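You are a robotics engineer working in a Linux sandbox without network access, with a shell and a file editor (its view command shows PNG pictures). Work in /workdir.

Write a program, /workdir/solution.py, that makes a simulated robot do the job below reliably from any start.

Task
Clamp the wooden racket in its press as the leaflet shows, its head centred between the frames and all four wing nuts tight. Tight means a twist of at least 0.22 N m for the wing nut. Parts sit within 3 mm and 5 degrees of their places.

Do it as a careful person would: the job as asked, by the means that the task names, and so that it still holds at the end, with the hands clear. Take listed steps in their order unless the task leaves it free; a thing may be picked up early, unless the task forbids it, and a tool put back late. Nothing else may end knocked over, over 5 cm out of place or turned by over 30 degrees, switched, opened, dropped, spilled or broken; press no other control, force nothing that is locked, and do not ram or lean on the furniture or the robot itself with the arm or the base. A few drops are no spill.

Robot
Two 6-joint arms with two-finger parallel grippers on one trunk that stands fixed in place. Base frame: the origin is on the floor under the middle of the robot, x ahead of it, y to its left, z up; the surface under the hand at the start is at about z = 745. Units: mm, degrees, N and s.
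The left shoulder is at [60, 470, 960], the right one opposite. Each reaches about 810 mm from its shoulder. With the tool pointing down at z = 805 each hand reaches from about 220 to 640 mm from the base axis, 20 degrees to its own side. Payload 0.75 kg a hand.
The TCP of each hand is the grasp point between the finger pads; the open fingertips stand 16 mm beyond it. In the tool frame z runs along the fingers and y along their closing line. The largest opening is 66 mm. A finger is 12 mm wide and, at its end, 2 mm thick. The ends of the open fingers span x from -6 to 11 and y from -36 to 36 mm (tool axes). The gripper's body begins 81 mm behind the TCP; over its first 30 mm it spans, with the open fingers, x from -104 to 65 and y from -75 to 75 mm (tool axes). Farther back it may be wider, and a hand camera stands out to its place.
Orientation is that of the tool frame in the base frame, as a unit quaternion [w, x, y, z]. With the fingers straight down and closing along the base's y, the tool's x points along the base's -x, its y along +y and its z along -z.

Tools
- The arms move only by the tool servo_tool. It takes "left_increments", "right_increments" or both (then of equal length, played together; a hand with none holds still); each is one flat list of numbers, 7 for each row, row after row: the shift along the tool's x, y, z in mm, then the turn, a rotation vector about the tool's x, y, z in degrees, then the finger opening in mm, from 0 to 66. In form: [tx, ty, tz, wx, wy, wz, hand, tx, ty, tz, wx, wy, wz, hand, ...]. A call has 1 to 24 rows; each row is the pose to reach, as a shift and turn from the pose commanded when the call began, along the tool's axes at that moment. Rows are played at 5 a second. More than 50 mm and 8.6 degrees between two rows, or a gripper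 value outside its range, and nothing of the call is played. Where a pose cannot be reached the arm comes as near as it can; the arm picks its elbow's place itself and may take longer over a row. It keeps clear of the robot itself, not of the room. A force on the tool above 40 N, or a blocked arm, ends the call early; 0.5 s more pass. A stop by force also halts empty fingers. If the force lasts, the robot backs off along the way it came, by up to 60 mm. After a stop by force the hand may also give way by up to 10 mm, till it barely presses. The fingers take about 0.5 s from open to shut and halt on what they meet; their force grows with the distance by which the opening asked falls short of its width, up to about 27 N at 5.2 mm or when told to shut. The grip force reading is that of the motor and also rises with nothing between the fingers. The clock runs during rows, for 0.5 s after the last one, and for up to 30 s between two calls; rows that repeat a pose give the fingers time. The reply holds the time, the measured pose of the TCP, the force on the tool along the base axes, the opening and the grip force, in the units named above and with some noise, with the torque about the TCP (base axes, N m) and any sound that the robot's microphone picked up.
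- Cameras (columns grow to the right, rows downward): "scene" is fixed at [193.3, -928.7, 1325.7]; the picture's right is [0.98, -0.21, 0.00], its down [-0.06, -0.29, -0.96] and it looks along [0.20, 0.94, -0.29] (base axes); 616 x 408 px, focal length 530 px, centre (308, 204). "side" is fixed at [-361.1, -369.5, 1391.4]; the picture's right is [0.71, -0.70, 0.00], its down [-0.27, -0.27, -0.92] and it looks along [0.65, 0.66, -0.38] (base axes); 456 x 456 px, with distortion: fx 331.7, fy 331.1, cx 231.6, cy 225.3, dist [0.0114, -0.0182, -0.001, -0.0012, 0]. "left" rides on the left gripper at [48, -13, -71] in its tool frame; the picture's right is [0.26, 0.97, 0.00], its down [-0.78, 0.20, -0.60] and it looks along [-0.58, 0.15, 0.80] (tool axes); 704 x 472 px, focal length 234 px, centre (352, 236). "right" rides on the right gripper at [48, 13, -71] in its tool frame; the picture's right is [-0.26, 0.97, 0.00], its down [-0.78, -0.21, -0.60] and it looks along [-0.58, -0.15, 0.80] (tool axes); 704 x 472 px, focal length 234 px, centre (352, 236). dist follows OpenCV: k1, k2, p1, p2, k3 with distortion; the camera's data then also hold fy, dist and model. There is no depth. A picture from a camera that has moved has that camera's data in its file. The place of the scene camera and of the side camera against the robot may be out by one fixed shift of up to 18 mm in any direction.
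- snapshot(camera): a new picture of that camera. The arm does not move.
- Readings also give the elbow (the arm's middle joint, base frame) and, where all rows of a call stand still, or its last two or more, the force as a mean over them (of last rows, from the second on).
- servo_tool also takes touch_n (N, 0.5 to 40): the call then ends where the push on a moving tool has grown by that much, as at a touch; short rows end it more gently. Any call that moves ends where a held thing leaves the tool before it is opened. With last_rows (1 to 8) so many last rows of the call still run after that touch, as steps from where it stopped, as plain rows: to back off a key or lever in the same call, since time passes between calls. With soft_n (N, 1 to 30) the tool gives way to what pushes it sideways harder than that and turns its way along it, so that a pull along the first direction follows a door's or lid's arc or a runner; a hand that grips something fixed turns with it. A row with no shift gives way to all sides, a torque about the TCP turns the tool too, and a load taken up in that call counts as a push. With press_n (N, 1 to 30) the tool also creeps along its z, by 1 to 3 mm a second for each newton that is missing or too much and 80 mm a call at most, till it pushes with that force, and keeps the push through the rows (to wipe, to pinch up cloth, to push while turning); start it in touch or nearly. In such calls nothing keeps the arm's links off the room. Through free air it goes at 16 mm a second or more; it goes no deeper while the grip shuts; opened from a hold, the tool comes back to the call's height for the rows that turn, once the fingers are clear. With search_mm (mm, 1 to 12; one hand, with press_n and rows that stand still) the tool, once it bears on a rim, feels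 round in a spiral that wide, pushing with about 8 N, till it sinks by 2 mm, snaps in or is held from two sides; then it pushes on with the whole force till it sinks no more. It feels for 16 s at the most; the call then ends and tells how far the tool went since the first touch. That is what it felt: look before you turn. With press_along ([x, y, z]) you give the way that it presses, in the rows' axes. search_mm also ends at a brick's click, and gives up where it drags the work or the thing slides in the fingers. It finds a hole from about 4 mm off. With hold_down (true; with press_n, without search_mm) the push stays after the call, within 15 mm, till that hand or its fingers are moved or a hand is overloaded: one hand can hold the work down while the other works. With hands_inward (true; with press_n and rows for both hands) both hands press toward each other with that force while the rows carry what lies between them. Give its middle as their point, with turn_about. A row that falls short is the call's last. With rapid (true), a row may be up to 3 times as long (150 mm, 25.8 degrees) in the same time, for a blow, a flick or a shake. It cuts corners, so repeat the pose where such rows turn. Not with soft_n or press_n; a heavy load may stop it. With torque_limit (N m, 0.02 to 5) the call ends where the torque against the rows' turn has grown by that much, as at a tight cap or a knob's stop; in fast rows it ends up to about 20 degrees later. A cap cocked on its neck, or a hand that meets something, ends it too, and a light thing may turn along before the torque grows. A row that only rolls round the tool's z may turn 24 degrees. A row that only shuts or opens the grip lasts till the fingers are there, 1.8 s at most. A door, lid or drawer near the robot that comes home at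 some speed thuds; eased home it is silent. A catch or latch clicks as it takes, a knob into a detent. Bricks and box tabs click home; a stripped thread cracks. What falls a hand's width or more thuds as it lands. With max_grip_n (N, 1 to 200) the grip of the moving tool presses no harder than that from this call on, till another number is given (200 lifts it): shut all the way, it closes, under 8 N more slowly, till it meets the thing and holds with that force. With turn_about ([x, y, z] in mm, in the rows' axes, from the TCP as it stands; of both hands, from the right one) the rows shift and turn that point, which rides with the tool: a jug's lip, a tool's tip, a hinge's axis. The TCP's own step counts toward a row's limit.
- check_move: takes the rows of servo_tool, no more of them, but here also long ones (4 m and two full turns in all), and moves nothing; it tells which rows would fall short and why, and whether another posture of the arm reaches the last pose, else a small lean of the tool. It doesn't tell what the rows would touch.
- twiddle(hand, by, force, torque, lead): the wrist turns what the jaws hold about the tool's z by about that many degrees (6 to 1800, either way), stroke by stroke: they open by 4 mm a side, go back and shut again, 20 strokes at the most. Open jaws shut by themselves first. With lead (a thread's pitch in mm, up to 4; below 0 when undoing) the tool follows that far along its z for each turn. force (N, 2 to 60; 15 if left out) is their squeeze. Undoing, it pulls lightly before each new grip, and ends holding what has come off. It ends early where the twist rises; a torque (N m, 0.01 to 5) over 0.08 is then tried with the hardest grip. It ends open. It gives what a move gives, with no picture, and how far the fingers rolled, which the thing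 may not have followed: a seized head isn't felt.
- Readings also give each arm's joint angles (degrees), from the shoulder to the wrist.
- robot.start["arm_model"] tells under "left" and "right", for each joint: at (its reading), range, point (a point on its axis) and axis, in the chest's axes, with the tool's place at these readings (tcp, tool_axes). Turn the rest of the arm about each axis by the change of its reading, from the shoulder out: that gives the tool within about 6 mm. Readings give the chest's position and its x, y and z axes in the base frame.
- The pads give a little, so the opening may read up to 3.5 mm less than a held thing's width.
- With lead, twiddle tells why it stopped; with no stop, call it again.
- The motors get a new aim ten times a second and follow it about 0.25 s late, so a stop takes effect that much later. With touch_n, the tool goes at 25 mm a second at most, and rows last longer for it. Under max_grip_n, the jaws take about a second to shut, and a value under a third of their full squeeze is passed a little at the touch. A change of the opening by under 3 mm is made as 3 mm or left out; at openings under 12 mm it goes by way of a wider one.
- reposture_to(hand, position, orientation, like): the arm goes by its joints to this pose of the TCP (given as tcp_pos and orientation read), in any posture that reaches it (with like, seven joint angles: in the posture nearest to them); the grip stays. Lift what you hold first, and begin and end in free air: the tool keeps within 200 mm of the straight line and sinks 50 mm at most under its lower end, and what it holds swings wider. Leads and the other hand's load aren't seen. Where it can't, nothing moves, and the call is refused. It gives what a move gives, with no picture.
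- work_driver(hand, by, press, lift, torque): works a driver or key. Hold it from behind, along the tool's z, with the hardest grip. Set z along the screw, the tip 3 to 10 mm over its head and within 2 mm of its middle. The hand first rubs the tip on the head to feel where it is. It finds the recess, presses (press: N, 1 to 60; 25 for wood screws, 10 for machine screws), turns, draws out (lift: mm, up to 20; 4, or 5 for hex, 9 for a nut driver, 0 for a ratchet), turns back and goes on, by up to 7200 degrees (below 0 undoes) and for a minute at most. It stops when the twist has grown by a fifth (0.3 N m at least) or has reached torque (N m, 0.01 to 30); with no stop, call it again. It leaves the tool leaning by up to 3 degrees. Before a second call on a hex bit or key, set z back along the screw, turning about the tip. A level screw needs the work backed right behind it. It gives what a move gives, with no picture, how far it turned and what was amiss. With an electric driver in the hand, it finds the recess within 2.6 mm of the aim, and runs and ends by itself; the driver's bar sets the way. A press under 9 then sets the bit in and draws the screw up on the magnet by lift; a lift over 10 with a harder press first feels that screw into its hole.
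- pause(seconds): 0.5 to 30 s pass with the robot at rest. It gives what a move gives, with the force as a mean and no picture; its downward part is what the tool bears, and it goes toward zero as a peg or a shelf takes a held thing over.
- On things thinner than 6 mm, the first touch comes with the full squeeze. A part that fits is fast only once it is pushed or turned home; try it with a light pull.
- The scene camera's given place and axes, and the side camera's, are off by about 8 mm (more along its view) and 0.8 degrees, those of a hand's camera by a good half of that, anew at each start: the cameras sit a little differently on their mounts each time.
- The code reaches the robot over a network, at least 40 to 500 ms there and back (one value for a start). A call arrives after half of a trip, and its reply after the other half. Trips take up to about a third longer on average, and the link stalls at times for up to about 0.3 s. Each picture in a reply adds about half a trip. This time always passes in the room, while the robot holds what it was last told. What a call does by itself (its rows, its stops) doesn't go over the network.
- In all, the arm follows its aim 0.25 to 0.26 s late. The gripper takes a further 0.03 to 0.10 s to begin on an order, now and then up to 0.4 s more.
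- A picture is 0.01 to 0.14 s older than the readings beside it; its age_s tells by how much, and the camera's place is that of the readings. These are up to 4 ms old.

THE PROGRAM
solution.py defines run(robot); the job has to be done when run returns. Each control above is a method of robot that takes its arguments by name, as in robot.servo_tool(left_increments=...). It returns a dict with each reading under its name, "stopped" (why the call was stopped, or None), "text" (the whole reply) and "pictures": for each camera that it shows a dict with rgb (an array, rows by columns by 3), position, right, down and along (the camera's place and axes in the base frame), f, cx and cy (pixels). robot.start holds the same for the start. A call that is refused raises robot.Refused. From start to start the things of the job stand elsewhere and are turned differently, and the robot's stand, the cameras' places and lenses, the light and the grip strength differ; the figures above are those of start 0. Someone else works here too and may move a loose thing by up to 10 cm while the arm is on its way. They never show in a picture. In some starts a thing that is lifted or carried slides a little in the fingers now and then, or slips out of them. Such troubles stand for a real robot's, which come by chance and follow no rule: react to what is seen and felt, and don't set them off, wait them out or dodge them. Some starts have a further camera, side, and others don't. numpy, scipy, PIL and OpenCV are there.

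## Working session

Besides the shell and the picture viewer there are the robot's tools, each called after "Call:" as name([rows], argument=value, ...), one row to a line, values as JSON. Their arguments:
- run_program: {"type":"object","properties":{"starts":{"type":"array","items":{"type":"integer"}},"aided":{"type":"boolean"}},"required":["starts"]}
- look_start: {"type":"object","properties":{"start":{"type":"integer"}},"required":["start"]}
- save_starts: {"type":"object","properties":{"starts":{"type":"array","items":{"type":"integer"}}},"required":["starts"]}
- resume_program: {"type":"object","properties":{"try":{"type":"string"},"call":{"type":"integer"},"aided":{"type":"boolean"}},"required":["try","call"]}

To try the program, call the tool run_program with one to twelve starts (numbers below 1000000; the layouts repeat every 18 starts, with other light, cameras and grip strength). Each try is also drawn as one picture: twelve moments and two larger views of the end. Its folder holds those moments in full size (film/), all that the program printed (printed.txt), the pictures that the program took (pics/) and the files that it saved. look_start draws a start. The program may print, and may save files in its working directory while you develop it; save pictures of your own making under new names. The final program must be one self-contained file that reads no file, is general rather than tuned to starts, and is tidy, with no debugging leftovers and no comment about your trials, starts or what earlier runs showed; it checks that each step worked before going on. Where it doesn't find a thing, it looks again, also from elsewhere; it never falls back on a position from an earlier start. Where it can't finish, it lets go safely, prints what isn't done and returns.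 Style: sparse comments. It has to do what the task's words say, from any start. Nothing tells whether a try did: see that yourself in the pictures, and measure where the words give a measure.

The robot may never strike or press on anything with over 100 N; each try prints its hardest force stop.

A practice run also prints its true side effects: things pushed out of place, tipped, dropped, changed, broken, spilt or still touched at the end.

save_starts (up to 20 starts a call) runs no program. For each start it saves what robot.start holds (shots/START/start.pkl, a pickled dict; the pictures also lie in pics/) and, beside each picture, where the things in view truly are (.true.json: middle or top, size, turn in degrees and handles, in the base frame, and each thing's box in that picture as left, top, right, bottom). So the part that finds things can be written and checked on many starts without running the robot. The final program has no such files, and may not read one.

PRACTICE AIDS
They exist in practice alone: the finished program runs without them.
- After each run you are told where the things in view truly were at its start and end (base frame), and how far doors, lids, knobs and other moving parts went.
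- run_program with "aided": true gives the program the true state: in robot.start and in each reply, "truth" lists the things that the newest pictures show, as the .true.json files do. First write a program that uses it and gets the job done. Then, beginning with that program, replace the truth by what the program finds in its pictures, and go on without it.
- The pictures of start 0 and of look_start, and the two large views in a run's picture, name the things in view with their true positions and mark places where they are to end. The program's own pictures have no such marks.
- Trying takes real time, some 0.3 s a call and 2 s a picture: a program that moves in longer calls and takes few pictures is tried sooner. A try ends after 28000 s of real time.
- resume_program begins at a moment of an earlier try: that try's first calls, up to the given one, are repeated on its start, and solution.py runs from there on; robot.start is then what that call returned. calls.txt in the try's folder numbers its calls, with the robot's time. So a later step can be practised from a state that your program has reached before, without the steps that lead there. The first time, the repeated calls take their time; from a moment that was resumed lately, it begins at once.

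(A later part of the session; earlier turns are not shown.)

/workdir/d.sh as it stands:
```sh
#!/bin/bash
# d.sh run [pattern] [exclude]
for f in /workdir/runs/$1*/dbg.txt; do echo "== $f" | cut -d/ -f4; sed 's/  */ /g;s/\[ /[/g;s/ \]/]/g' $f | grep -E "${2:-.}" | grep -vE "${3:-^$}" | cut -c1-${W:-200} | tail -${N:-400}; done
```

Call:
run_program(starts=[212,213,214,215,216,217,219,222,226,240,244,237])

```text
start 212: the program ran to its end; ended at 2693 s after 1340 calls; force stops 0; side effects: none; picture: runs/047_start212/film.png
truly, at the start (base frame, mm): studded press frame middle [462.0, 210.0, 768.0], turned -90.0 degrees; wooden racket middle [312.0, 326.0, 756.0], turned -90.0 degrees; top press frame middle [571.0, 535.0, 759.0], turned -90.0 degrees; black spacer middle [435.0, -82.0, 750.0], turned -33.0 degrees; steel washer middle [326.0, -61.0, 763.0], turned 90.0 degrees; black spacer middle [485.0, -103.0, 750.0], turned 58.0 degrees; steel washer middle [326.0, -117.0, 763.0], turned 90.0 degrees; black spacer middle [285.0, -152.0, 759.0], turned -131.0 degrees; steel washer middle [326.0, -173.0, 763.0], turned 90.0 degrees; black spacer middle [484.0, -63.0, 750.0], turned -42.0 degrees; steel washer middle [326.0, -229.0, 763.0], turned 90.0 degrees; wing nut middle [384.0, -61.0, 764.0], turned -180.0 degrees; wing nut middle [384.0, -117.0, 764.0], turned -180.0 degrees; wing nut middle [384.0, -173.0, 764.0], turned -180.0 degrees; wing nut middle [384.0, -229.0, 764.0], turned -180.0 degrees; fittings board middle [326.0, -145.0, 753.0], turned -90.0 degrees
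truly, at the end (base frame, mm): studded press frame middle [463.0, 211.0, 768.0], turned -92.0 degrees; wooden racket middle [456.0, 6.0, 760.0], turned -91.0 degrees; top press frame middle [462.0, 213.0, 780.0], turned -92.0 degrees; black spacer middle [368.0, 332.0, 760.0], turned 77.0 degrees; steel washer middle [563.0, 326.0, 777.0], turned 83.0 degrees; black spacer middle [382.0, 95.0, 760.0], turned 99.0 degrees; steel washer middle [368.0, 333.0, 777.0], turned 118.0 degrees; black spacer middle [564.0, 326.0, 760.0], turned -89.0 degrees; steel washer middle [535.0, 92.0, 777.0], turned 108.0 degrees; black spacer middle [536.0, 90.0, 760.0], turned -2.0 degrees; steel washer middle [381.0, 96.0, 777.0], turned 114.0 degrees; wing nut middle [564.0, 326.0, 788.0], turned -74.0 degrees; wing nut middle [368.0, 332.0, 788.0], turned -8.0 degrees; wing nut middle [536.0, 91.0, 789.0], turned 7.0 degrees; wing nut middle [382.0, 96.0, 789.0], turned 56.0 degrees; red scrap tray middle [491.0, -475.0, 759.0], turned -90.0 degrees
The racket is clamped in its press.

start 213: the program ran to its end; ended at 2216 s after 1276 calls; force stops 0; side effects: none; picture: runs/047_start213/film.png
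truly, at the start (base frame, mm): studded press frame middle [519.0, 257.0, 768.0], turned -90.0 degrees; wooden racket middle [369.0, 372.0, 756.0], turned -90.0 degrees; top press frame middle [694.0, 570.0, 759.0], turned -89.0 degrees; black spacer middle [489.0, -7.0, 750.0], turned -171.0 degrees; steel washer middle [376.0, -11.0, 763.0], turned 90.0 degrees; black spacer middle [483.0, -151.0, 750.0], turned 178.0 degrees; steel washer middle [376.0, -67.0, 763.0], turned 90.0 degrees; black spacer middle [332.0, -95.0, 759.0], turned -172.0 degrees; steel washer middle [376.0, -123.0, 763.0], turned 90.0 degrees; black spacer middle [316.0, -149.0, 759.0], turned 15.0 degrees; steel washer middle [376.0, -179.0, 763.0], turned 90.0 degrees; wing nut middle [434.0, -11.0, 764.0], turned -180.0 degrees; wing nut middle [434.0, -67.0, 764.0], turned -180.0 degrees; wing nut middle [434.0, -123.0, 764.0], turned -180.0 degrees; wing nut middle [434.0, -179.0, 764.0], turned -180.0 degrees; fittings board middle [376.0, -95.0, 753.0], turned -90.0 degrees
truly, at the end (base frame, mm): studded press frame middle [519.0, 262.0, 768.0], turned -91.0 degrees; wooden racket middle [515.0, 56.0, 760.0], turned -91.0 degrees; top press frame middle [518.0, 263.0, 780.0], turned -91.0 degrees; steel washer middle [619.0, 377.0, 777.0], turned -179.0 degrees; steel washer middle [423.0, 382.0, 777.0], turned 143.0 degrees; steel washer middle [593.0, 143.0, 777.0], turned 86.0 degrees; steel washer middle [438.0, 146.0, 777.0], turned 126.0 degrees; wing nut middle [620.0, 377.0, 788.0], turned -63.0 degrees; wing nut middle [424.0, 382.0, 788.0], turned 15.0 degrees; wing nut middle [593.0, 142.0, 789.0], turned 16.0 degrees; wing nut middle [439.0, 146.0, 789.0],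 turned 66.0 degrees; red scrap tray middle [541.0, -425.0, 759.0], turned -90.0 degrees; white butt cap middle [521.0, -539.0, 760.0], turned -90.0 degrees; fittings board middle [375.0, -95.0, 753.0], turned -90.0 degrees
The racket is clamped in its press.

start 214: the program ran to its end; ended at 2802 s after 1311 calls; force stops 0; side effects: none; picture: runs/047_start214/film.png
truly, at the start (base frame, mm): studded press frame middle [531.0, 220.0, 768.0], turned -90.0 degrees; wooden racket middle [381.0, 336.0, 756.0], turned -90.0 degrees; top press frame middle [663.0, 570.0, 759.0], turned -97.0 degrees; black spacer middle [515.0, -144.0, 750.0], turned 127.0 degrees; steel washer middle [377.0, -73.0, 763.0], turned 87.0 degrees; black spacer middle [472.0, -185.0, 755.0], turned 78.0 degrees; steel washer middle [374.0, -129.0, 763.0], turned 87.0 degrees; black spacer middle [318.0, -80.0, 759.0], turned -132.0 degrees; steel washer middle [371.0, -185.0, 763.0], turned 87.0 degrees; black spacer middle [519.0, -65.0, 750.0], turned -114.0 degrees; steel washer middle [368.0, -241.0, 763.0], turned 87.0 degrees; wing nut middle [435.0, -77.0, 764.0], turned 177.0 degrees; wing nut middle [432.0, -132.0, 764.0], turned 177.0 degrees; wing nut middle [429.0, -188.0, 764.0], turned 177.0 degrees; wing nut middle [426.0, -244.0, 764.0], turned 177.0 degrees; fittings board middle [372.0, -157.0, 753.0], turned -93.0 degrees
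truly, at the end (base frame, mm): studded press frame middle [533.0, 225.0, 768.0], turned -93.0 degrees; wooden racket middle [520.0, 19.0, 760.0], turned -93.0 degrees; top press frame middle [532.0, 226.0, 780.0], turned -94.0 degrees; steel washer middle [637.0, 336.0, 777.0], turned 175.0 degrees; steel washer middle [443.0, 349.0, 777.0], turned 125.0 degrees; steel washer middle [602.0, 102.0, 777.0], turned 129.0 degrees; steel washer middle [449.0, 112.0, 777.0], turned 121.0 degrees; wing nut middle [638.0, 336.0, 788.0], turned -68.0 degrees; wing nut middle [443.0, 348.0, 788.0], turned 11.0 degrees; wing nut middle [603.0, 102.0, 789.0], turned 18.0 degrees; wing nut middle [449.0, 111.0, 789.0], turned 69.0 degrees; red scrap tray middle [541.0, -475.0, 759.0], turned -90.0 degrees; fittings board middle [369.0, -154.0, 753.0], turned -93.0 degrees; white butt cap middle [521.0, -589.0, 760.0], turned -90.0 degrees
The racket is clamped in its press.

start 215: the program ran to its end; ended at 2656 s after 1443 calls; force stops 0; side effects: none; picture: runs/047_start215/film.png
truly, at the start (base frame, mm): studded press frame middle [520.0, 214.0, 768.0], turned -89.0 degrees; wooden racket middle [369.0, 328.0, 756.0], turned -89.0 degrees; top press frame middle [683.0, 524.0, 759.0], turned -76.0 degrees; black spacer middle [512.0, -161.0, 750.0], turned -23.0 degrees; steel washer middle [376.0, -61.0, 763.0], turned 90.0 degrees; black spacer middle [318.0, -140.0, 759.0], turned 62.0 degrees; steel washer middle [376.0, -117.0, 763.0], turned 90.0 degrees; black spacer middle [323.0, -213.0, 759.0], turned 75.0 degrees; steel washer middle [376.0, -173.0, 763.0], turned 90.0 degrees; black spacer middle [512.0, -119.0, 750.0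], turned 90.0 degrees; steel washer middle [376.0, -229.0, 763.0], turned 90.0 degrees; wing nut middle [424.0, -80.0, 761.0], turned 0.0 degrees; wing nut middle [425.0, -134.0, 761.0], turned 108.0 degrees; wing nut middle [434.0, -173.0, 764.0], turned 180.0 degrees; wing nut middle [434.0, -229.0, 764.0], turned 180.0 degrees; fittings board middle [376.0, -145.0, 753.0], turned -90.0 degrees
truly, at the end (base frame, mm): studded press frame middle [527.0, 215.0, 768.0], turned -91.0 degrees; wooden racket middle [527.0, 10.0, 760.0], turned -90.0 degrees; top press frame middle [526.0, 216.0, 780.0], turned -90.0 degrees; black spacer middle [449.0, 97.0, 760.0], turned 28.0 degrees; steel washer middle [626.0, 332.0, 777.0], turned -169.0 degrees; black spacer middle [625.0, 332.0, 760.0], turned 109.0 degrees; steel washer middle [430.0, 334.0, 777.0], turned 121.0 degrees; black spacer middle [430.0, 334.0, 760.0], turned 137.0 degrees; steel washer middle [602.0, 97.0, 777.0], turned 133.0 degrees; black spacer middle [603.0, 96.0, 760.0], turned 133.0 degrees; steel washer middle [448.0, 99.0, 777.0], turned 104.0 degrees; wing nut middle [430.0, 334.0, 788.0], turned -176.0 degrees; wing nut middle [449.0, 98.0, 789.0], turned 72.0 degrees; wing nut middle [626.0, 332.0, 788.0], turned -59.0 degrees; wing nut middle [603.0, 97.0, 789.0], turned 25.0 degrees; red scrap tray middle [541.0, -475.0, 759.0], turned -90.0 degrees
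The racket is clamped in its press.

start 216: the program ran to its end; ended at 2482 s after 1298 calls; force stops 0; side effects: none; picture: runs/047_start216/film.png
truly, at the start (base frame, mm): studded press frame middle [531.0, 320.0, 768.0], turned -90.0 degrees; wooden racket middle [381.0, 436.0, 756.0], turned -90.0 degrees; top press frame middle [630.0, 680.0, 759.0], turned -89.0 degrees; black spacer middle [511.0, 23.0, 750.0], turned -54.0 degrees; steel washer middle [376.0, 42.0, 763.0], turned 87.0 degrees; black spacer middle [328.0, 27.0, 759.0], turned 45.0 degrees; steel washer middle [372.0, -14.0, 763.0], turned 87.0 degrees; black spacer middle [505.0, -34.0, 750.0], turned -88.0 degrees; steel washer middle [369.0, -69.0, 763.0], turned 87.0 degrees; black spacer middle [532.0, -111.0, 750.0], turned -14.0 degrees; steel washer middle [366.0, -125.0, 763.0], turned 87.0 degrees; wing nut middle [433.0, 39.0, 764.0], turned 177.0 degrees; wing nut middle [430.0, -17.0, 764.0], turned 177.0 degrees; wing nut middle [427.0, -73.0, 764.0], turned 177.0 degrees; wing nut middle [443.0, -137.0, 761.0], turned -76.0 degrees; fittings board middle [371.0, -41.0, 753.0], turned -93.0 degrees
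truly, at the end (base frame, mm): studded press frame middle [535.0, 320.0, 768.0], turned -93.0 degrees; wooden racket middle [524.0, 115.0, 760.0], turned -93.0 degrees; top press frame middle [534.0, 320.0, 780.0], turned -93.0 degrees; black spacer middle [445.0, 443.0, 760.0], turned -49.0 degrees; steel washer middle [640.0, 433.0, 777.0], turned 178.0 degrees; black spacer middle [641.0, 431.0, 760.0], turned 94.0 degrees; steel washer middle [444.0, 444.0, 777.0], turned 176.0 degrees; black spacer middle [606.0, 197.0, 760.0], turned -38.0 degrees; steel washer middle [604.0, 198.0, 777.0], turned 116.0 degrees; black spacer middle [452.0, 206.0, 760.0], turned 40.0 degrees; steel washer middle [451.0, 208.0, 777.0], turned 125.0 degrees; wing nut middle [640.0, 432.0, 788.0], turned 109.0 degrees; wing nut middle [445.0, 444.0, 788.0], turned -179.0 degrees; wing nut middle [605.0, 198.0, 789.0], turned 13.0 degrees; wing nut middle [451.0, 207.0, 789.0], turned -114.0 degrees; white butt cap middle [521.0, -489.0, 760.0], turned -90.0 degrees
The racket is clamped in its press.

start 217: the program ran to its end; ended at 2299 s after 1351 calls; force stops 0; side effects: none; picture: runs/047_start217/film.png
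truly, at the start (base frame, mm): studded press frame middle [535.0, 168.0, 768.0], turned -89.0 degrees; wooden racket middle [382.0, 280.0, 756.0], turned -89.0 degrees; top press frame middle [700.0, 502.0, 759.0], turned -101.0 degrees; black spacer middle [319.0, -149.0, 759.0], turned -166.0 degrees; steel washer middle [376.0, -111.0, 763.0], turned 90.0 degrees; black spacer middle [500.0, -238.0, 750.0], turned 159.0 degrees; steel washer middle [376.0, -167.0, 763.0], turned 90.0 degrees; black spacer middle [316.0, -223.0, 759.0], turned 90.0 degrees; steel washer middle [376.0, -223.0, 763.0], turned 90.0 degrees; black spacer middle [333.0, -286.0, 759.0], turned 111.0 degrees; steel washer middle [376.0, -279.0, 763.0], turned 90.0 degrees; wing nut middle [434.0, -111.0, 764.0], turned -180.0 degrees; wing nut middle [434.0, -167.0, 764.0], turned 180.0 degrees; wing nut middle [442.0, -215.0, 761.0], turned 171.0 degrees; wing nut middle [434.0, -279.0, 764.0], turned 180.0 degrees; fittings board middle [376.0, -195.0, 753.0], turned -90.0 degrees
truly, at the end (base frame, mm): studded press frame middle [537.0, 180.0, 768.0], turned -90.0 degrees; wooden racket middle [535.0, -25.0, 760.0], turned -90.0 degrees; top press frame middle [536.0, 181.0, 780.0], turned -90.0 degrees; black spacer middle [635.0, 297.0, 760.0], turned -129.0 degrees; steel washer middle [634.0, 299.0, 777.0], turned 163.0 degrees; black spacer middle [460.0, 62.0, 760.0], turned -158.0 degrees; steel washer middle [438.0, 299.0, 777.0], turned 90.0 degrees; black spacer middle [439.0, 298.0, 760.0], turned 136.0 degrees; steel washer middle [614.0, 63.0, 777.0], turned -90.0 degrees; black spacer middle [614.0, 61.0, 760.0], turned -169.0 degrees; steel washer middle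 [459.0, 62.0, 777.0], turned 71.0 degrees; wing nut middle [635.0, 298.0, 788.0], turned -66.0 degrees; wing nut middle [439.0, 298.0, 788.0], turned 1.0 degrees; wing nut middle [460.0, 62.0, 789.0], turned 64.0 degrees; wing nut middle [614.0, 62.0, 789.0], turned 13.0 degrees; fittings board middle [372.0, -199.0, 753.0], turned -90.0 degrees
The racket is clamped in its press.

start 219: the program ran to its end; ended at 484 s after 277 calls; force stops 0; side effects: pr lower is still touched; picture: runs/047_start219/film.png
truly, at the start (base frame, mm): studded press frame middle [470.0, 164.0, 768.0], turned -91.0 degrees; wooden racket middle [322.0, 283.0, 756.0], turned -91.0 degrees; top press frame middle [601.0, 472.0, 759.0], turned -99.0 degrees; black spacer middle [285.0, -167.0, 759.0], turned -18.0 degrees; steel washer middle [331.0, -127.0, 763.0], turned 93.0 degrees; black spacer middle [426.0, -128.0, 759.0], turned 64.0 degrees; steel washer middle [334.0, -183.0, 763.0], turned 93.0 degrees; black spacer middle [281.0, -268.0, 759.0], turned 124.0 degrees; steel washer middle [337.0, -239.0, 763.0], turned 93.0 degrees; black spacer middle [477.0, -181.0, 750.0], turned 49.0 degrees; steel washer middle [340.0, -295.0, 763.0], turned 93.0 degrees; wing nut middle [389.0, -124.0, 764.0], turned -177.0 degrees; wing nut middle [392.0, -180.0, 764.0], turned -177.0 degrees; wing nut middle [395.0, -236.0, 764.0], turned -177.0 degrees; wing nut middle [398.0, -292.0, 764.0], turned -177.0 degrees; fittings board middle [336.0, -211.0, 753.0], turned -87.0 degrees
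truly, at the end (base frame, mm): studded press frame middle [477.0, 149.0, 768.0], turned -89.0 degrees; wooden racket middle [323.0, 283.0, 756.0], turned -92.0 degrees; top press frame middle [601.0, 472.0, 759.0], turned -99.0 degrees; black spacer middle [572.0, 270.0, 760.0], turned 24.0 degrees; steel washer middle [331.0, -127.0, 763.0], turned 93.0 degrees; black spacer middle [376.0, 265.0, 760.0], turned 151.0 degrees; steel washer middle [334.0, -183.0, 763.0], turned 93.0 degrees; black spacer middle [281.0, -268.0, 759.0], turned 124.0 degrees; steel washer middle [337.0, -239.0, 763.0], turned 93.0 degrees; black spacer middle [556.0, 32.0, 760.0], turned 86.0 degrees; steel washer middle [340.0, -295.0, 763.0], turned 93.0 degrees; wing nut middle [389.0, -124.0, 764.0], turned -177.0 degrees; wing nut middle [392.0, -180.0, 764.0], turned -177.0 degrees; wing nut middle [395.0, -236.0, 764.0], turned -177.0 degrees; wing nut middle [398.0, -292.0, 764.0], turned -177.0 degrees; press leaflet middle [729.0, 48.0, 878.0], turned -82.0 degrees
Gave up, as a move was refused (row 1 steps farther than a row can; nothing moved). Not done: the spacers, the racket, the top frame, the washers, the wing nuts, tightening, sliding the press back, the last check.
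The left hand is not parked: a move was refused (row 1 steps farther than a row can; nothing moved).

start 222: the program ran to its end; ended at 1910 s after 1142 calls; force stops 0; side effects: none; picture: runs/047_start222/film.png
truly, at the start (base frame, mm): studded press frame middle [431.0, 370.0, 768.0], turned -90.0 degrees; wooden racket middle [281.0, 486.0, 756.0], turned -90.0 degrees; top press frame middle [571.0, 723.0, 759.0], turned -76.0 degrees; black spacer middle [420.0, -32.0, 750.0], turned -38.0 degrees; steel washer middle [276.0, 89.0, 763.0], turned 90.0 degrees; black spacer middle [408.0, 91.0, 750.0], turned -43.0 degrees; steel washer middle [276.0, 33.0, 763.0], turned 90.0 degrees; black spacer middle [223.0, -41.0, 759.0], turned 34.0 degrees; steel washer middle [276.0, -23.0, 763.0], turned 90.0 degrees; black spacer middle [421.0, -73.0, 750.0], turned 7.0 degrees; steel washer middle [276.0, -79.0, 763.0], turned 90.0 degrees; wing nut middle [334.0, 89.0, 764.0], turned -180.0 degrees; wing nut middle [334.0, 33.0, 764.0], turned -180.0 degrees; wing nut middle [346.0, -17.0, 761.0], turned -180.0 degrees; wing nut middle [352.0, -76.0, 761.0], turned 95.0 degrees; fittings board middle [276.0, 5.0, 753.0], turned -90.0 degrees
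truly, at the end (base frame, mm): studded press frame middle [429.0, 371.0, 768.0], turned -91.0 degrees; wooden racket middle [424.0, 167.0, 760.0], turned -91.0 degrees; top press frame middle [429.0, 370.0, 780.0], turned -91.0 degrees; black spacer middle [504.0, 252.0, 760.0], turned -8.0 degrees; steel washer middle [530.0, 488.0, 777.0], turned 179.0 degrees; black spacer middle [529.0, 487.0, 760.0], turned 2.0 degrees; steel washer middle [334.0, 492.0, 777.0], turned 179.0 degrees; steel washer middle [503.0, 251.0, 777.0], turned 151.0 degrees; black spacer middle [349.0, 255.0, 760.0], turned -17.0 degrees; steel washer middle [348.0, 255.0, 777.0], turned 140.0 degrees; wing nut middle [530.0, 487.0, 788.0], turned 114.0 degrees; wing nut middle [334.0, 492.0, 788.0], turned -175.0 degrees; wing nut middle [503.0, 252.0, 789.0], turned 15.0 degrees; wing nut middle [349.0, 255.0, 789.0], turned -120.0 degrees; white butt cap middle [421.0, -439.0, 760.0], turned -90.0 degrees; red scrap tray middle [441.0, -325.0, 759.0], turned -90.0 degrees
The racket is clamped in its press.

start 226: the program ran to its end; ended at 3423 s after 1570 calls; force stops 0; side effects: none; picture: runs/047_start226/film.png
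truly, at the start (base frame, mm): studded press frame middle [531.0, 152.0, 768.0], turned -90.0 degrees; wooden racket middle [382.0, 268.0, 756.0], turned -90.0 degrees; top press frame middle [663.0, 497.0, 759.0], turned -78.0 degrees; black spacer middle [517.0, -195.0, 750.0], turned -41.0 degrees; steel washer middle [376.0, -111.0, 763.0], turned 90.0 degrees; black spacer middle [316.0, -167.0, 759.0], turned 90.0 degrees; steel washer middle [376.0, -167.0, 763.0], turned 90.0 degrees; black spacer middle [496.0, -110.0, 750.0], turned 109.0 degrees; steel washer middle [376.0, -223.0, 763.0], turned 90.0 degrees; black spacer middle [316.0, -279.0, 759.0], turned 90.0 degrees; steel washer middle [376.0, -279.0, 763.0], turned 90.0 degrees; wing nut middle [434.0, -111.0, 764.0], turned 180.0 degrees; wing nut middle [451.0, -185.0, 761.0], turned 116.0 degrees; wing nut middle [434.0, -223.0, 764.0], turned 180.0 degrees; wing nut middle [434.0, -279.0, 764.0], turned 180.0 degrees; fittings board middle [376.0, -195.0, 753.0], turned -90.0 degrees
truly, at the end (base frame, mm): studded press frame middle [536.0, 157.0, 768.0], turned -92.0 degrees; wooden racket middle [528.0, -48.0, 760.0], turned -92.0 degrees; top press frame middle [534.0, 159.0, 780.0], turned -92.0 degrees; black spacer middle [608.0, 36.0, 760.0], turned 39.0 degrees; steel washer middle [638.0, 272.0, 777.0], turned 159.0 degrees; black spacer middle [454.0, 43.0, 760.0], turned 115.0 degrees; steel washer middle [442.0, 280.0, 777.0], turned 86.0 degrees; black spacer middle [639.0, 271.0, 760.0], turned 165.0 degrees; steel washer middle [607.0, 37.0, 777.0], turned -125.0 degrees; black spacer middle [443.0, 279.0, 760.0], turned 151.0 degrees; steel washer middle [453.0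, 43.0, 777.0], turned 68.0 degrees; wing nut middle [638.0, 271.0, 788.0], turned -83.0 degrees; wing nut middle [454.0, 42.0, 789.0], turned 51.0 degrees; wing nut middle [442.0, 279.0, 788.0], turned -6.0 degrees; wing nut middle [608.0, 36.0, 789.0], turned 17.0 degrees; fittings board middle [366.0, -199.0, 753.0], turned -90.0 degrees
The racket is clamped in its press.

start 240: the program ran to its end; ended at 2128 s after 1090 calls; force stops 0; side effects: none; picture: runs/047_start240/film.png
truly, at the start (base frame, mm): studded press frame middle [431.0, 370.0, 768.0], turned -90.0 degrees; wooden racket middle [281.0, 486.0, 756.0], turned -90.0 degrees; top press frame middle [571.0, 723.0, 759.0], turned -76.0 degrees; black spacer middle [420.0, -32.0, 750.0], turned -38.0 degrees; steel washer middle [276.0, 89.0, 763.0], turned 90.0 degrees; black spacer middle [408.0, 91.0, 750.0], turned -43.0 degrees; steel washer middle [276.0, 33.0, 763.0], turned 90.0 degrees; black spacer middle [223.0, -41.0, 759.0], turned 34.0 degrees; steel washer middle [276.0, -23.0, 763.0], turned 90.0 degrees; black spacer middle [421.0, -73.0, 750.0], turned 7.0 degrees; steel washer middle [276.0, -79.0, 763.0], turned 90.0 degrees; wing nut middle [334.0, 89.0, 764.0], turned -180.0 degrees; wing nut middle [334.0, 33.0, 764.0], turned -180.0 degrees; wing nut middle [346.0, -17.0, 761.0], turned -179.0 degrees; wing nut middle [352.0, -76.0, 761.0], turned 95.0 degrees; fittings board middle [276.0, 5.0, 753.0], turned -90.0 degrees
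truly, at the end (base frame, mm): studded press frame middle [430.0, 373.0, 768.0], turned -95.0 degrees; wooden racket middle [412.0, 169.0, 760.0], turned -95.0 degrees; top press frame middle [431.0, 374.0, 780.0], turned -95.0 degrees; black spacer middle [497.0, 248.0, 760.0], turned -38.0 degrees; steel washer middle [539.0, 482.0, 777.0], turned 174.0 degrees; black spacer middle [539.0, 480.0, 760.0], turned -2.0 degrees; steel washer middle [344.0, 500.0, 777.0], turned 178.0 degrees; steel washer middle [495.0, 248.0, 777.0], turned 134.0 degrees; black spacer middle [343.0, 262.0, 760.0], turned -21.0 degrees; steel washer middle [342.0, 263.0, 777.0], turned 135.0 degrees; wing nut middle [539.0, 481.0, 788.0], turned 101.0 degrees; wing nut middle [344.0, 500.0, 788.0], turned 168.0 degrees; wing nut middle [496.0, 248.0, 789.0], turned 11.0 degrees; wing nut middle [343.0, 263.0, 789.0], turned -122.0 degrees; white butt cap middle [421.0, -439.0, 760.0], turned -90.0 degrees; red scrap tray middle [441.0, -325.0, 759.0], turned -90.0 degrees
The racket is clamped in its press.

start 244: the program ran to its end; ended at 2627 s after 1521 calls; force stops 0; side effects: none; picture: runs/047_start244/film.png
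truly, at the start (base frame, mm): studded press frame middle [531.0, 152.0, 768.0], turned -90.0 degrees; wooden racket middle [382.0, 268.0, 756.0], turned -90.0 degrees; top press frame middle [663.0, 497.0, 759.0], turned -78.0 degrees; black spacer middle [517.0, -195.0, 750.0], turned -41.0 degrees; steel washer middle [376.0, -111.0, 763.0], turned 90.0 degrees; black spacer middle [316.0, -167.0, 759.0], turned 90.0 degrees; steel washer middle [376.0, -167.0, 763.0], turned 90.0 degrees; black spacer middle [496.0, -110.0, 750.0], turned 109.0 degrees; steel washer middle [376.0, -223.0, 763.0], turned 90.0 degrees; black spacer middle [316.0, -279.0, 759.0], turned 90.0 degrees; steel washer middle [376.0, -279.0, 763.0], turned 90.0 degrees; wing nut middle [434.0, -111.0, 764.0], turned 180.0 degrees; wing nut middle [451.0, -185.0, 761.0], turned 116.0 degrees; wing nut middle [434.0, -223.0, 764.0], turned 180.0 degrees; wing nut middle [434.0, -279.0, 764.0], turned 180.0 degrees; fittings board middle [376.0, -195.0, 753.0], turned -90.0 degrees
truly, at the end (base frame, mm): studded press frame middle [536.0, 160.0, 768.0], turned -91.0 degrees; wooden racket middle [531.0, -44.0, 760.0], turned -91.0 degrees; top press frame middle [535.0, 161.0, 780.0], turned -91.0 degrees; black spacer middle [457.0, 44.0, 760.0], turned 0.0 degrees; steel washer middle [635.0, 278.0, 777.0], turned 162.0 degrees; black spacer middle [635.0, 277.0, 760.0], turned 156.0 degrees; steel washer middle [439.0, 280.0, 777.0], turned 89.0 degrees; black spacer middle [439.0, 280.0, 760.0], turned 159.0 degrees; steel washer middle [610.0, 42.0, 777.0], turned 85.0 degrees; black spacer middle [611.0, 41.0, 760.0], turned 178.0 degrees; steel washer middle [456.0, 44.0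, 777.0], turned 68.0 degrees; wing nut middle [635.0, 277.0, 788.0], turned -65.0 degrees; wing nut middle [457.0, 43.0, 789.0], turned -118.0 degrees; wing nut middle [439.0, 280.0, 788.0], turned -1.0 degrees; wing nut middle [611.0, 41.0, 789.0], turned 14.0 degrees; fittings board middle [374.0, -196.0, 753.0], turned -90.0 degrees
The racket is clamped in its press.

start 237: the program ran to its end; ended at 3051 s after 1571 calls; force stops 0; side effects: none; picture: runs/047_start237/film.png
truly, at the start (base frame, mm): studded press frame middle [470.0, 164.0, 768.0], turned -91.0 degrees; wooden racket middle [322.0, 283.0, 756.0], turned -91.0 degrees; top press frame middle [601.0, 472.0, 759.0], turned -99.0 degrees; black spacer middle [285.0, -167.0, 759.0], turned -18.0 degrees; steel washer middle [331.0, -127.0, 763.0], turned 93.0 degrees; black spacer middle [426.0, -128.0, 759.0], turned 64.0 degrees; steel washer middle [334.0, -183.0, 763.0], turned 93.0 degrees; black spacer middle [281.0, -268.0, 759.0], turned 124.0 degrees; steel washer middle [337.0, -239.0, 763.0], turned 93.0 degrees; black spacer middle [477.0, -181.0, 750.0], turned 49.0 degrees; steel washer middle [340.0, -295.0, 763.0], turned 93.0 degrees; wing nut middle [389.0, -124.0, 764.0], turned -177.0 degrees; wing nut middle [392.0, -180.0, 764.0], turned -177.0 degrees; wing nut middle [395.0, -236.0, 764.0], turned -177.0 degrees; wing nut middle [398.0, -292.0, 764.0], turned -177.0 degrees; fittings board middle [336.0, -211.0, 753.0], turned -87.0 degrees
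truly, at the end (base frame, mm): studded press frame middle [480.0, 155.0, 768.0], turned -89.0 degrees; wooden racket middle [481.0, -50.0, 760.0], turned -89.0 degrees; top press frame middle [478.0, 155.0, 780.0], turned -89.0 degrees; steel washer middle [576.0, 275.0, 777.0], turned -180.0 degrees; steel washer middle [380.0, 273.0, 777.0], turned 114.0 degrees; steel washer middle [558.0, 39.0, 777.0], turned 139.0 degrees; wing nut middle [389.0, -124.0, 764.0], turned -177.0 degrees; wing nut middle [392.0, -179.0, 764.0], turned -177.0 degrees; wing nut middle [395.0, -235.0, 764.0], turned -177.0 degrees; wing nut middle [398.0, -291.0, 764.0], turned -177.0 degrees; fittings board middle [335.0, -210.0, 753.0], turned -87.0 degrees; red scrap tray middle [491.0, -525.0, 759.0], turned -90.0 degrees; white butt cap middle [471.0, -639.0, 760.0], turned -90.0 degrees
Gave up, as the left arm was stopped: stopped in row 3 (left hand): the held thing left the tool; the commanded pose is now the measured one. Not done: the washers, the wing nuts, tightening, sliding the press back, the last check.
```

```bash
cd /workdir && cp -r src src_047 && N=45 W=220 ./d.sh 047_start219; tail -12 runs/047_start219/calls.txt | cut -c1-260
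```

```text
047_start219
[161] stud [1.21 1.76 0.] 0.64
[161] stud [1.53 4. 0.] 0.31
[161] sighted [2.32 1.92 -1.91] 0.73
[167] onto spacer 1 (0 0) [0.17 -0.24 2.92] [0.62 0.07 -3.02]
[175] onto spacer 1 (-1.30 0) [0.44 -0.23 3.08] [0.63 0.02 -6.49]
[177] held spacer 16.70 [0.52] [-0.2 0.49 -0.16]
[183] spacer [1.86 -0.66 0.] 0.58
[183] spacer [1. 0.32 0.] 0.61
[183] sighted [1.41 -0.66 -0.81] 1.37
[183] CHECKPOINT 2 slip_on clock 341.30 cpu 17.06
[188] close spacer [469.53 -187.87 749.75] [-0.6 0.11 0.] 0.00 0.82 grip right 30.00 0
[192] shut [-1.65 0.55 0.11] 16.40
[194] held spacer 16.40 [0.89] [-0.26 -0.24 -0.17]
[194] restage spacer [350. -15. 750.95] 0.80 0.00
[206] staged [-0.42 -0.41 -1.2] 0.00 0.68
[211] close spacer [348.54 -13.85 749.75] [-1.04 1.56 0.] 0.00 0.76 grip left 300.00 24
[219] shut [1.14 -1.44 1.78] 16.40
[221] held spacer 16.40 [0.73] [1.49 -0.23 0.74]
[226] held spacer 16.40 [0.68] [-0.4 -0.25 -0.16]
[226] stud [0.18 -1.44 0.] 0.42
[226] stud [0.63 -0.71 0.] 0.53
[226] sighted [1.07 -1.73 -1.11] 0.17
[230] onto spacer 2 (0 0) [0.36 0.15 3.11] [2.35 0.02 1.95]
[235] held spacer 16.40 [0.65] [-0.26 -0.31 -0.09]
[235] stud [1.85 -2.58 0.] 0.44
[235] stud [1.84 -1.49 0.] 0.51
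[235] sighted [2.35 -2.74 -1.14] 0.32
[241] onto spacer 2 (0 0) [-0.37 0.22 1.8] [0.1 0.3 -5.61]
[243] held spacer 16.40 [0.51] [-0.15 -0.19 -0.05]
[249] spacer [5.11 -3.65 0.] 0.55
[249] spacer [3.71 -3.77 0.] 0.56
[249] sighted [3.44 -3.07 1.58] 0.81
[252] candidate Frame [596. 464. -9.59] 0.53
[252] candidate Frame [468. 152. -1.59] 0.53
[252] track Frame [598.14 466.53 -9.63] [2.14 2.53 -0.04] 0.90
[252] track Frame [470.22 153.3 -1.58] [2.22 1.3 0.01] 0.94
[260] TROUBLE slip_on a move was refused (row 1 steps farther than a row can; nothing moved)
[262] TROUBLE slip_on a move was refused (row 1 steps farther than a row can; nothing moved)
[264] TROUBLE slip_on a move was refused (row 1 steps farther than a row can; nothing moved)
[266] TROUBLE slip_on a move was refused (row 1 steps farther than a row can; nothing moved)
[268] TROUBLE slip_on a move was refused (row 1 steps farther than a row can; nothing moved)
[270] TROUBLE slip_on a move was refused (row 1 steps farther than a row can; nothing moved)
[272] TROUBLE slip_on a move was refused (row 1 steps farther than a row can; nothing moved)
[274] TROUBLE slip_on a move was refused (row 1 steps farther than a row can; nothing moved)
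[275] CHECKPOINT fail clock 477.30 cpu 19.71
249 454.4 s snapshot
250 456.1 s servo_tool
251 459.1 s servo_tool
252 459.4 s snapshot
253 463.8 s servo_tool
254 465.6 s servo_tool
255 467.4 s servo_tool
256 469.6 s servo_tool
257 471.3 s servo_tool
258 473.3 s servo_tool
259 477.3 s servo_tool
260 483.6 s servo_tool
```

```bash
cd /workdir && cat src/a_core.py
```

```text
"""Clamps a racket in its press: spacers, racket, top frame, washers, wing nuts."""
import copy
from contextlib import suppress
from itertools import islice, product

import cv2
import numpy as np
from scipy.ndimage import gaussian_filter1d
from scipy.spatial import cKDTree
from scipy.spatial.transform import Rotation

cv2.setNumThreads(1)

X, Y, Z = np.eye(3)
DOWN = np.diag([-1.0, 1.0, -1.0])
TABLE = 745.0
TIP = 16.0
PAD_X = 3.5
WIDE = 66.0
FOLDED, REACH = 230.0, 601.0


class Trouble(Exception):
    """A step that did not work out."""


class OutOfReach(Trouble):
    """No pose of the arm suits the step."""


def rot(vector):
    return cv2.Rodrigues(np.radians(np.asarray(vector, float)))[0]


def vec(matrix):
    return Rotation.from_matrix(matrix).as_rotvec(degrees=True)


def norm(v):
    return np.linalg.norm(v, axis=-1)


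def unit(v):
    v = np.asarray(v, float)
    return v / (norm(v)[..., None] + 1e-12)


def heading(degrees):
    return rot(Z * degrees)[:, 0]


def bearing(v):
    return np.degrees(np.arctan2(v[1], v[0]))


def wrap(degrees, period=360.0):
    return (degrees + period / 2) % period - period / 2


def flat(v):
    return np.asarray(v, float) * [1, 1, 0]


def downward(yaw, lean=0.0):
    """Tool axes with the camera facing `yaw` and the fingers leaning that way by `lean`."""
    return rot(Z * yaw) @ rot(-Y * lean) @ DOWN


def refine(residuals, x, sigma, scale, rounds=4, centre=0.0):
    """Robust Gauss-Newton with a Gaussian prior."""
    x, sigma = np.array(x, float), np.asarray(sigma, float)
    for _ in range(rounds):
        r = residuals(x)
        jac = np.stack([(residuals(x + d) - r) * 1e3 for d in np.eye(len(x)) * 1e-3], 1)
        weighted = jac / (1 + (r / scale) ** 2)[:, None]
        info = weighted.T @ jac + np.diag(sigma ** -2.0)
        x -= np.linalg.solve(info, weighted.T @ r + (x - centre) / sigma ** 2)
    return x


class Chain:
    """Kinematics of one arm, from the model that the robot gives."""
    USED = [0, 1, 3, 4, 5, 6]

    def __init__(self, model, chest, chest_axes):
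        self.home = np.array(model["at"])[self.USED]
        self.low, self.high = np.array(model["range"])[self.USED].T
        self.axes = unit(np.array(model["axis"])[self.USED] @ chest_axes)
        self.points = np.array(model["point"])[self.USED] @ chest_axes + chest
        self.tcp = np.array(model["tcp"]) @ chest_axes + chest
        self.tool = Rotation.from_matrix((np.array(model["tool_axes"]) @ chest_axes).T).as_matrix()

    def moved(self, shift, turn):
        """The same arm with its base shifted, and turned about the shoulder."""
        other, pivot = copy.copy(self), self.points[1]
        other.points, other.tcp = ((p - pivot) @ turn.T + pivot + shift for p in (self.points, self.tcp))
        other.axes, other.tool = self.axes @ turn.T, turn @ self.tool
        return other

    def links(self, q):
        axes, points, turn, shift = [], [], np.eye(3), np.zeros(3)
        for axis, point, angle in zip(self.axes, self.points, q - self.home):
            axes.append(turn @ axis)
            points.append(turn @ point + shift)
            turn = turn @ rot(axis * angle)
            shift = points[-1] - turn @ point
        return np.array(axes), np.array(points), turn @ self.tcp + shift, turn @ self.tool

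    def pose(self, q):
        return self.links(q)[2:]

    def jacobian(self, q):
        axes, points, p, _ = self.links(q)
        return np.vstack([np.radians(np.cross(axes, p - points)).T, axes.T])

    def solve(self, p, R, q):
        """Joint angles for a pose, from the seed `q`; None if it is out of reach."""
        for _ in range(30):
            axes, points, at, turn = self.links(q)
            miss = np.r_[p - at, vec(R @ turn.T)]
            if norm(miss) < 0.01:
                return q
            jac = np.vstack([np.radians(np.cross(axes, at - points)).T, axes.T])
            step = np.linalg.solve(jac.T @ jac + 1e-3 * np.eye(6), jac.T @ miss)
            q = q + step * min(1.0, 25 / np.abs(step).max())
        return None

    def leeway(self, q):
        return min((q - self.low).min(), (self.high - q).min())

    def loads(self, q):
        """Rough gravity moment on each joint."""
        axes, points, p, R = self.links(q)
        masses = np.array([(points[1] + points[2]) / 2, (points[2] + points[4]) / 2, p - 110 * R[:, 2]])
        return np.array([np.cross(masses[first:] - point, -Z).sum(0) @ axis
                         for first, axis, point in zip((0, 0, 1, 2, 2, 2), axes, points)]) / 100


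class Arm:
    """One arm in true coordinates. Its moves allow for its calibration, sag and joint friction.

    `errors` holds joint offsets, joint give under load, the camera's shift and turn, the base's shift and turn.
    """
    FRICTION = np.array([0.13, 0.22, 0.2, 0.12, 0.18, 0.15])
    LOADED_FRICTION = np.array([0, 0.06, 0.035, 0, 0, 0])
    SLIGHT = np.array([0.025, 0.035, 0.04, 0.07, 0.07, 0.25])

    def __init__(self, robot, side):
        start = robot.start
        self.robot, self.side = robot, side
        self.chain = Chain(start["arm_model"][side], np.array(start["chest position"]), np.array(start["chest axes"]))
        self.reply = start
        self.correct(np.zeros(24))
        self.mounts = []
        self.cast = None
        self.grip = WIDE
        self.lag = np.r_[0, -0.11, -0.1, np.zeros(9), np.ones(6)]
        self.doubt = np.diag(np.r_[np.zeros(6), 0, 0.03, 0.06, 0.3, 0.3, 0, [0.05] * 6, [0.2] * 6] ** 2)
        self.resync()

    def correct(self, errors):
        self.errors = errors
        self.true = self.chain.moved(errors[18:21], rot(errors[21:24]))
        self.shoulder = self.true.points[1]
        self.read(self.reply)

    def read(self, reply):
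        self.reply = reply
        w, x, y, z = self.reading("orientation")
        self.told = self.reading("tcp_pos"), Rotation.from_quat([x, y, z, w]).as_matrix()
        rough = self.reading("joint angles")[Chain.USED]
        exact = self.chain.solve(*self.told, rough)
        self.q = exact if exact is not None and np.abs(exact - rough).max() < 1 else rough
        self.p, self.R = self.true.pose(self.q + self.bend(self.q))

    def reading(self, name):
        return np.array(self.reply[f"{self.side}_{name}"], float)

    @property
    def opening(self):
        return float(self.reading("opening"))

    @property
    def tip(self):
        return self.p + self.R @ [PAD_X, 0, TIP]

    def bend(self, q):
        return self.errors[:6] + self.errors[6:12] * self.chain.loads(q)

    def joints(self, p, R, seed=None):
        """True joint angles for a pose, or None if it is not comfortably within reach."""
        chain = self.true
        wrist = p - 200 * R[:, 2]
        if not FOLDED < norm(wrist - self.shoulder) < REACH:
            return None
        if seed is None:
            seed = np.array([0.0, 35, 80, 0, 65, 0])
            seed[0] = chain.home[0] + wrap(bearing(wrist - self.shoulder)
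                                           - bearing(chain.points[4] - self.shoulder)) * chain.axes[0][2]
            seed[5] = vec(chain.pose(seed)[1].T @ R)[2] * np.sign(chain.axes[5] @ chain.tool[:, 2])
        q = chain.solve(p, R, seed)
        return q if q is not None and chain.leeway(q) > 6 and q[4] > 12 else None

    def reaches(self, p, R, above=40, spare=8):
        """Whether it can work at a pose, with reach to `spare`, and room to come from above and turn the wrist."""
        stretch = norm(p - 200 * R[:, 2] - self.shoulder)
        q = self.joints(p, R) if FOLDED + spare / 2 < stretch < REACH - spare else None
        return (q is not None and self.chain.leeway(q) > 6 + spare / 4 and abs(q[5]) < 150 and q[4] > 20
                and self.joints(p + Z * above, R, q) is not None)

    def leaned(self, p, R, limit=36, step=4):
        """The given tool axes, leaned away from the shoulder as little as reach demands."""
        axis = np.cross(unit(flat(p - self.shoulder)), Z)
        options = (rot(axis * lean) @ R for lean in range(0, limit + 1, step))
        return next((option for option in options if self.joints(p, option) is not None), R)

    def play(self, commands, **options):
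        """Sends rows of commanded joint angles, as increments of the tool's pose."""
        for first in range(0, len(commands), 24):
            origin, batch, rows = self.chain.pose(self.command), commands[first:first + 24], []
            for command in batch:
                p, R = self.chain.pose(command)
                rows += [*(p - origin[0]) @ origin[1], *vec(origin[1].T @ R), self.grip]
            try:
                self.read(self.robot.servo_tool(**{f"{self.side}_increments": [float(v) for v in rows]}, **options))
            except self.robot.Refused as refusal:
                raise Trouble(f"a move was refused ({refusal})")
            dbg_call(self, batch, None)  #dbg
            if self.reply["stopped"]:
                self.resync()
                return self.reply["stopped"]
            self.command = batch[-1]
        return None

    def trailing(self, q, way):
        """How the terms of `lag` (sag, drift, friction) make each joint trail its command."""
        loads = self.chain.loads(q)
        return np.c_[np.diag(loads), np.eye(6), np.diag(way * (self.FRICTION + self.LOADED_FRICTION * np.abs(loads)))]

    def resync(self):
        """Where the robot has set the command itself, it is only known to be near the arm."""
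        self.command, self.pivot = self.q + self.trailing(self.q, 0) @ self.lag, self.told[0]
        self.doubt[:6], self.doubt[:, :6] = 0, 0
        self.doubt[:6, :6] = np.diag(np.array([2.5, 2.5, 4, 0.8, 0.6, 0.4]) ** 2)

    def follow(self, path, hold=1, free=True, **options):
        """Runs through true joint angles, leading each joint by its sag and friction."""
        commands, command, at, start, way = [], self.command, self.q, self.q, np.zeros(6)
        for true in path:
            q = true - self.bend(true)
            moving = np.abs(q - at) > self.SLIGHT
            way, at = np.where(moving, np.sign(q - at), way), np.where(moving, q, at)
            command = np.where(moving, q + self.trailing(q, way) @ self.lag, command)
            commands.append(command)
        stopped = self.play(commands + commands[-1:] * hold, **options)
        drift = np.r_[[0.12] * 3, [0.012] * 3, np.zeros(6), [0.012] * 6, [0.005] * 6]
        self.doubt += np.diag((drift * (1 + 0.08 * norm((self.q - start)[1:5]))) ** 2)
        if free and hold and not stopped and way.any():
            self.learn(way)
        return stopped

    def learn(self, way):
        """Kalman update of the commanded pose and of `lag` from how far the joints trail."""
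        lever = np.eye(6)
        lever[:3, 3:] = np.radians(np.cross(np.eye(3), self.told[0] - self.pivot)).T
        slip = np.linalg.solve(self.chain.jacobian(self.command), lever)
        trailing, moved = self.trailing(self.q, way), way != 0
        h = np.c_[-slip, trailing][moved]
        noise = np.array([0.12, 0.2, 0.3, 0.15, 0.25, 0.15])[moved]
        gain = self.doubt @ h.T @ np.linalg.inv(h @ self.doubt @ h.T + np.diag(noise ** 2))
        surprise = (self.command - self.q - trailing @ self.lag)[moved]
        dbg_learn(self, way, surprise)  #dbg
        change = gain @ surprise
        self.command, self.lag = self.command + slip @ change[:6], self.lag + change[6:]
        self.doubt = self.doubt - gain @ h @ self.doubt

    def line(self, p, R, step):
        """Joint angles along a straight line of the TCP; the wrist turns the way its joints allow."""
        here = self.q + self.bend(self.q)
        near = norm(vec(R @ self.R.T)) < 40
        goal = self.joints(p, R, here) if near else None
        goal = self.joints(p, self.leaned(p, R, 8, 1)) if goal is None else goal
        if goal is None:
            raise Trouble(f"the {self.side} hand cannot reach {np.round(p)}")
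        turns = [self.true.pose(here + (goal - here) * t)[1] for t in np.linspace(0, 1, 9)]
        turn = max(norm(vec(a @ b.T)) for a, b in zip(turns, turns[1:])) * 8
        count = int(np.ceil(max(norm(p - self.p) / step, turn / 6.5, 1e-3)))
        shares = np.arange(1, count + 1) / count
        shares = np.r_[shares[0] * 0.4, shares[:-1], 1 - shares[0] * np.array([0.3, 0.1, 0])]
        path = []
        for t in shares:
            between = here + (goal - here) * t
            q = self.true.solve(self.p + (p - self.p) * t, self.true.pose(between)[1], between)
            path.append(between if q is None else q)
        return path

    def move(self, p, R=None, step=36.0, **options):
        return self.follow(self.line(np.asarray(p, float), self.R if R is None else R, step), **options)

    def go(self, p, R=None, step=36.0, **options):
        stopped = self.move(p, R, step, **options)
        if stopped:
            raise Trouble(f"the {self.side} arm was stopped: {stopped}")

    def descend(self, p, R, within=1.0, height=1.3, tries=3, free=True):
        """Comes down to a pose, again from a little above while it misses."""
        for above in (11, 5, 5, 5, 5)[:tries]:
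            self.go(p + Z * above, R)
            self.go(p, R, 4, free=free)
            if norm(flat(self.p - p)) < within and abs(self.p[2] - p[2]) < height:
                break

    def alight(self, p, R):
        """Comes down near a pose until the fingertips bear lightly on what is below."""
        for _ in range(3):
            self.descend(p + 6 * Z, R, 1.0, 2.5)
            idle = self.reading("force")[2]
            for lower in (0, 1.2, 2.4):
                self.go(p - lower * Z, R, 3, free=False)
                push, short = self.reading("force")[2] - idle, self.p[2] - p[2] + lower
                dbg("alight", lower, short, push, idle)  #dbg
                if push + short > 2.5:
                    break
            if short < 2.5:
                return
            p = p + Z * (short - lower - 1)

    def roll(self, degrees, step=23.0, **options):
        """Turns the last joint alone, clockwise as the hand sees it."""
        way = np.r_[np.zeros(5), np.sign(self.chain.axes[5] @ self.chain.tool[:, 2])]
        angles = np.linspace(0, degrees, int(np.ceil(abs(degrees) / step)) + 1)[1:]
        return self.play([self.command + way * angle for angle in [*angles, degrees]], **options)

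    def nudge(self, shift):
        self.play([self.command + np.linalg.solve(self.chain.jacobian(self.command), np.r_[shift, 0, 0, 0])] * 2)

    @property
    def twist(self):
        """The torque that the hand exerts clockwise about its axis."""
        return -self.reading("ft_torque") @ self.told[1][:, 2]

    def fingers(self, opening, hold=1, **options):
        self.grip = float(opening)
        self.play([self.command] * (1 + hold), **options)
        return self.opening

    def look(self):
        shot = Shot(self, self.robot.snapshot(camera=self.side)["pictures"][self.side])
        dbg_shot(shot)  #dbg
        return shot
```

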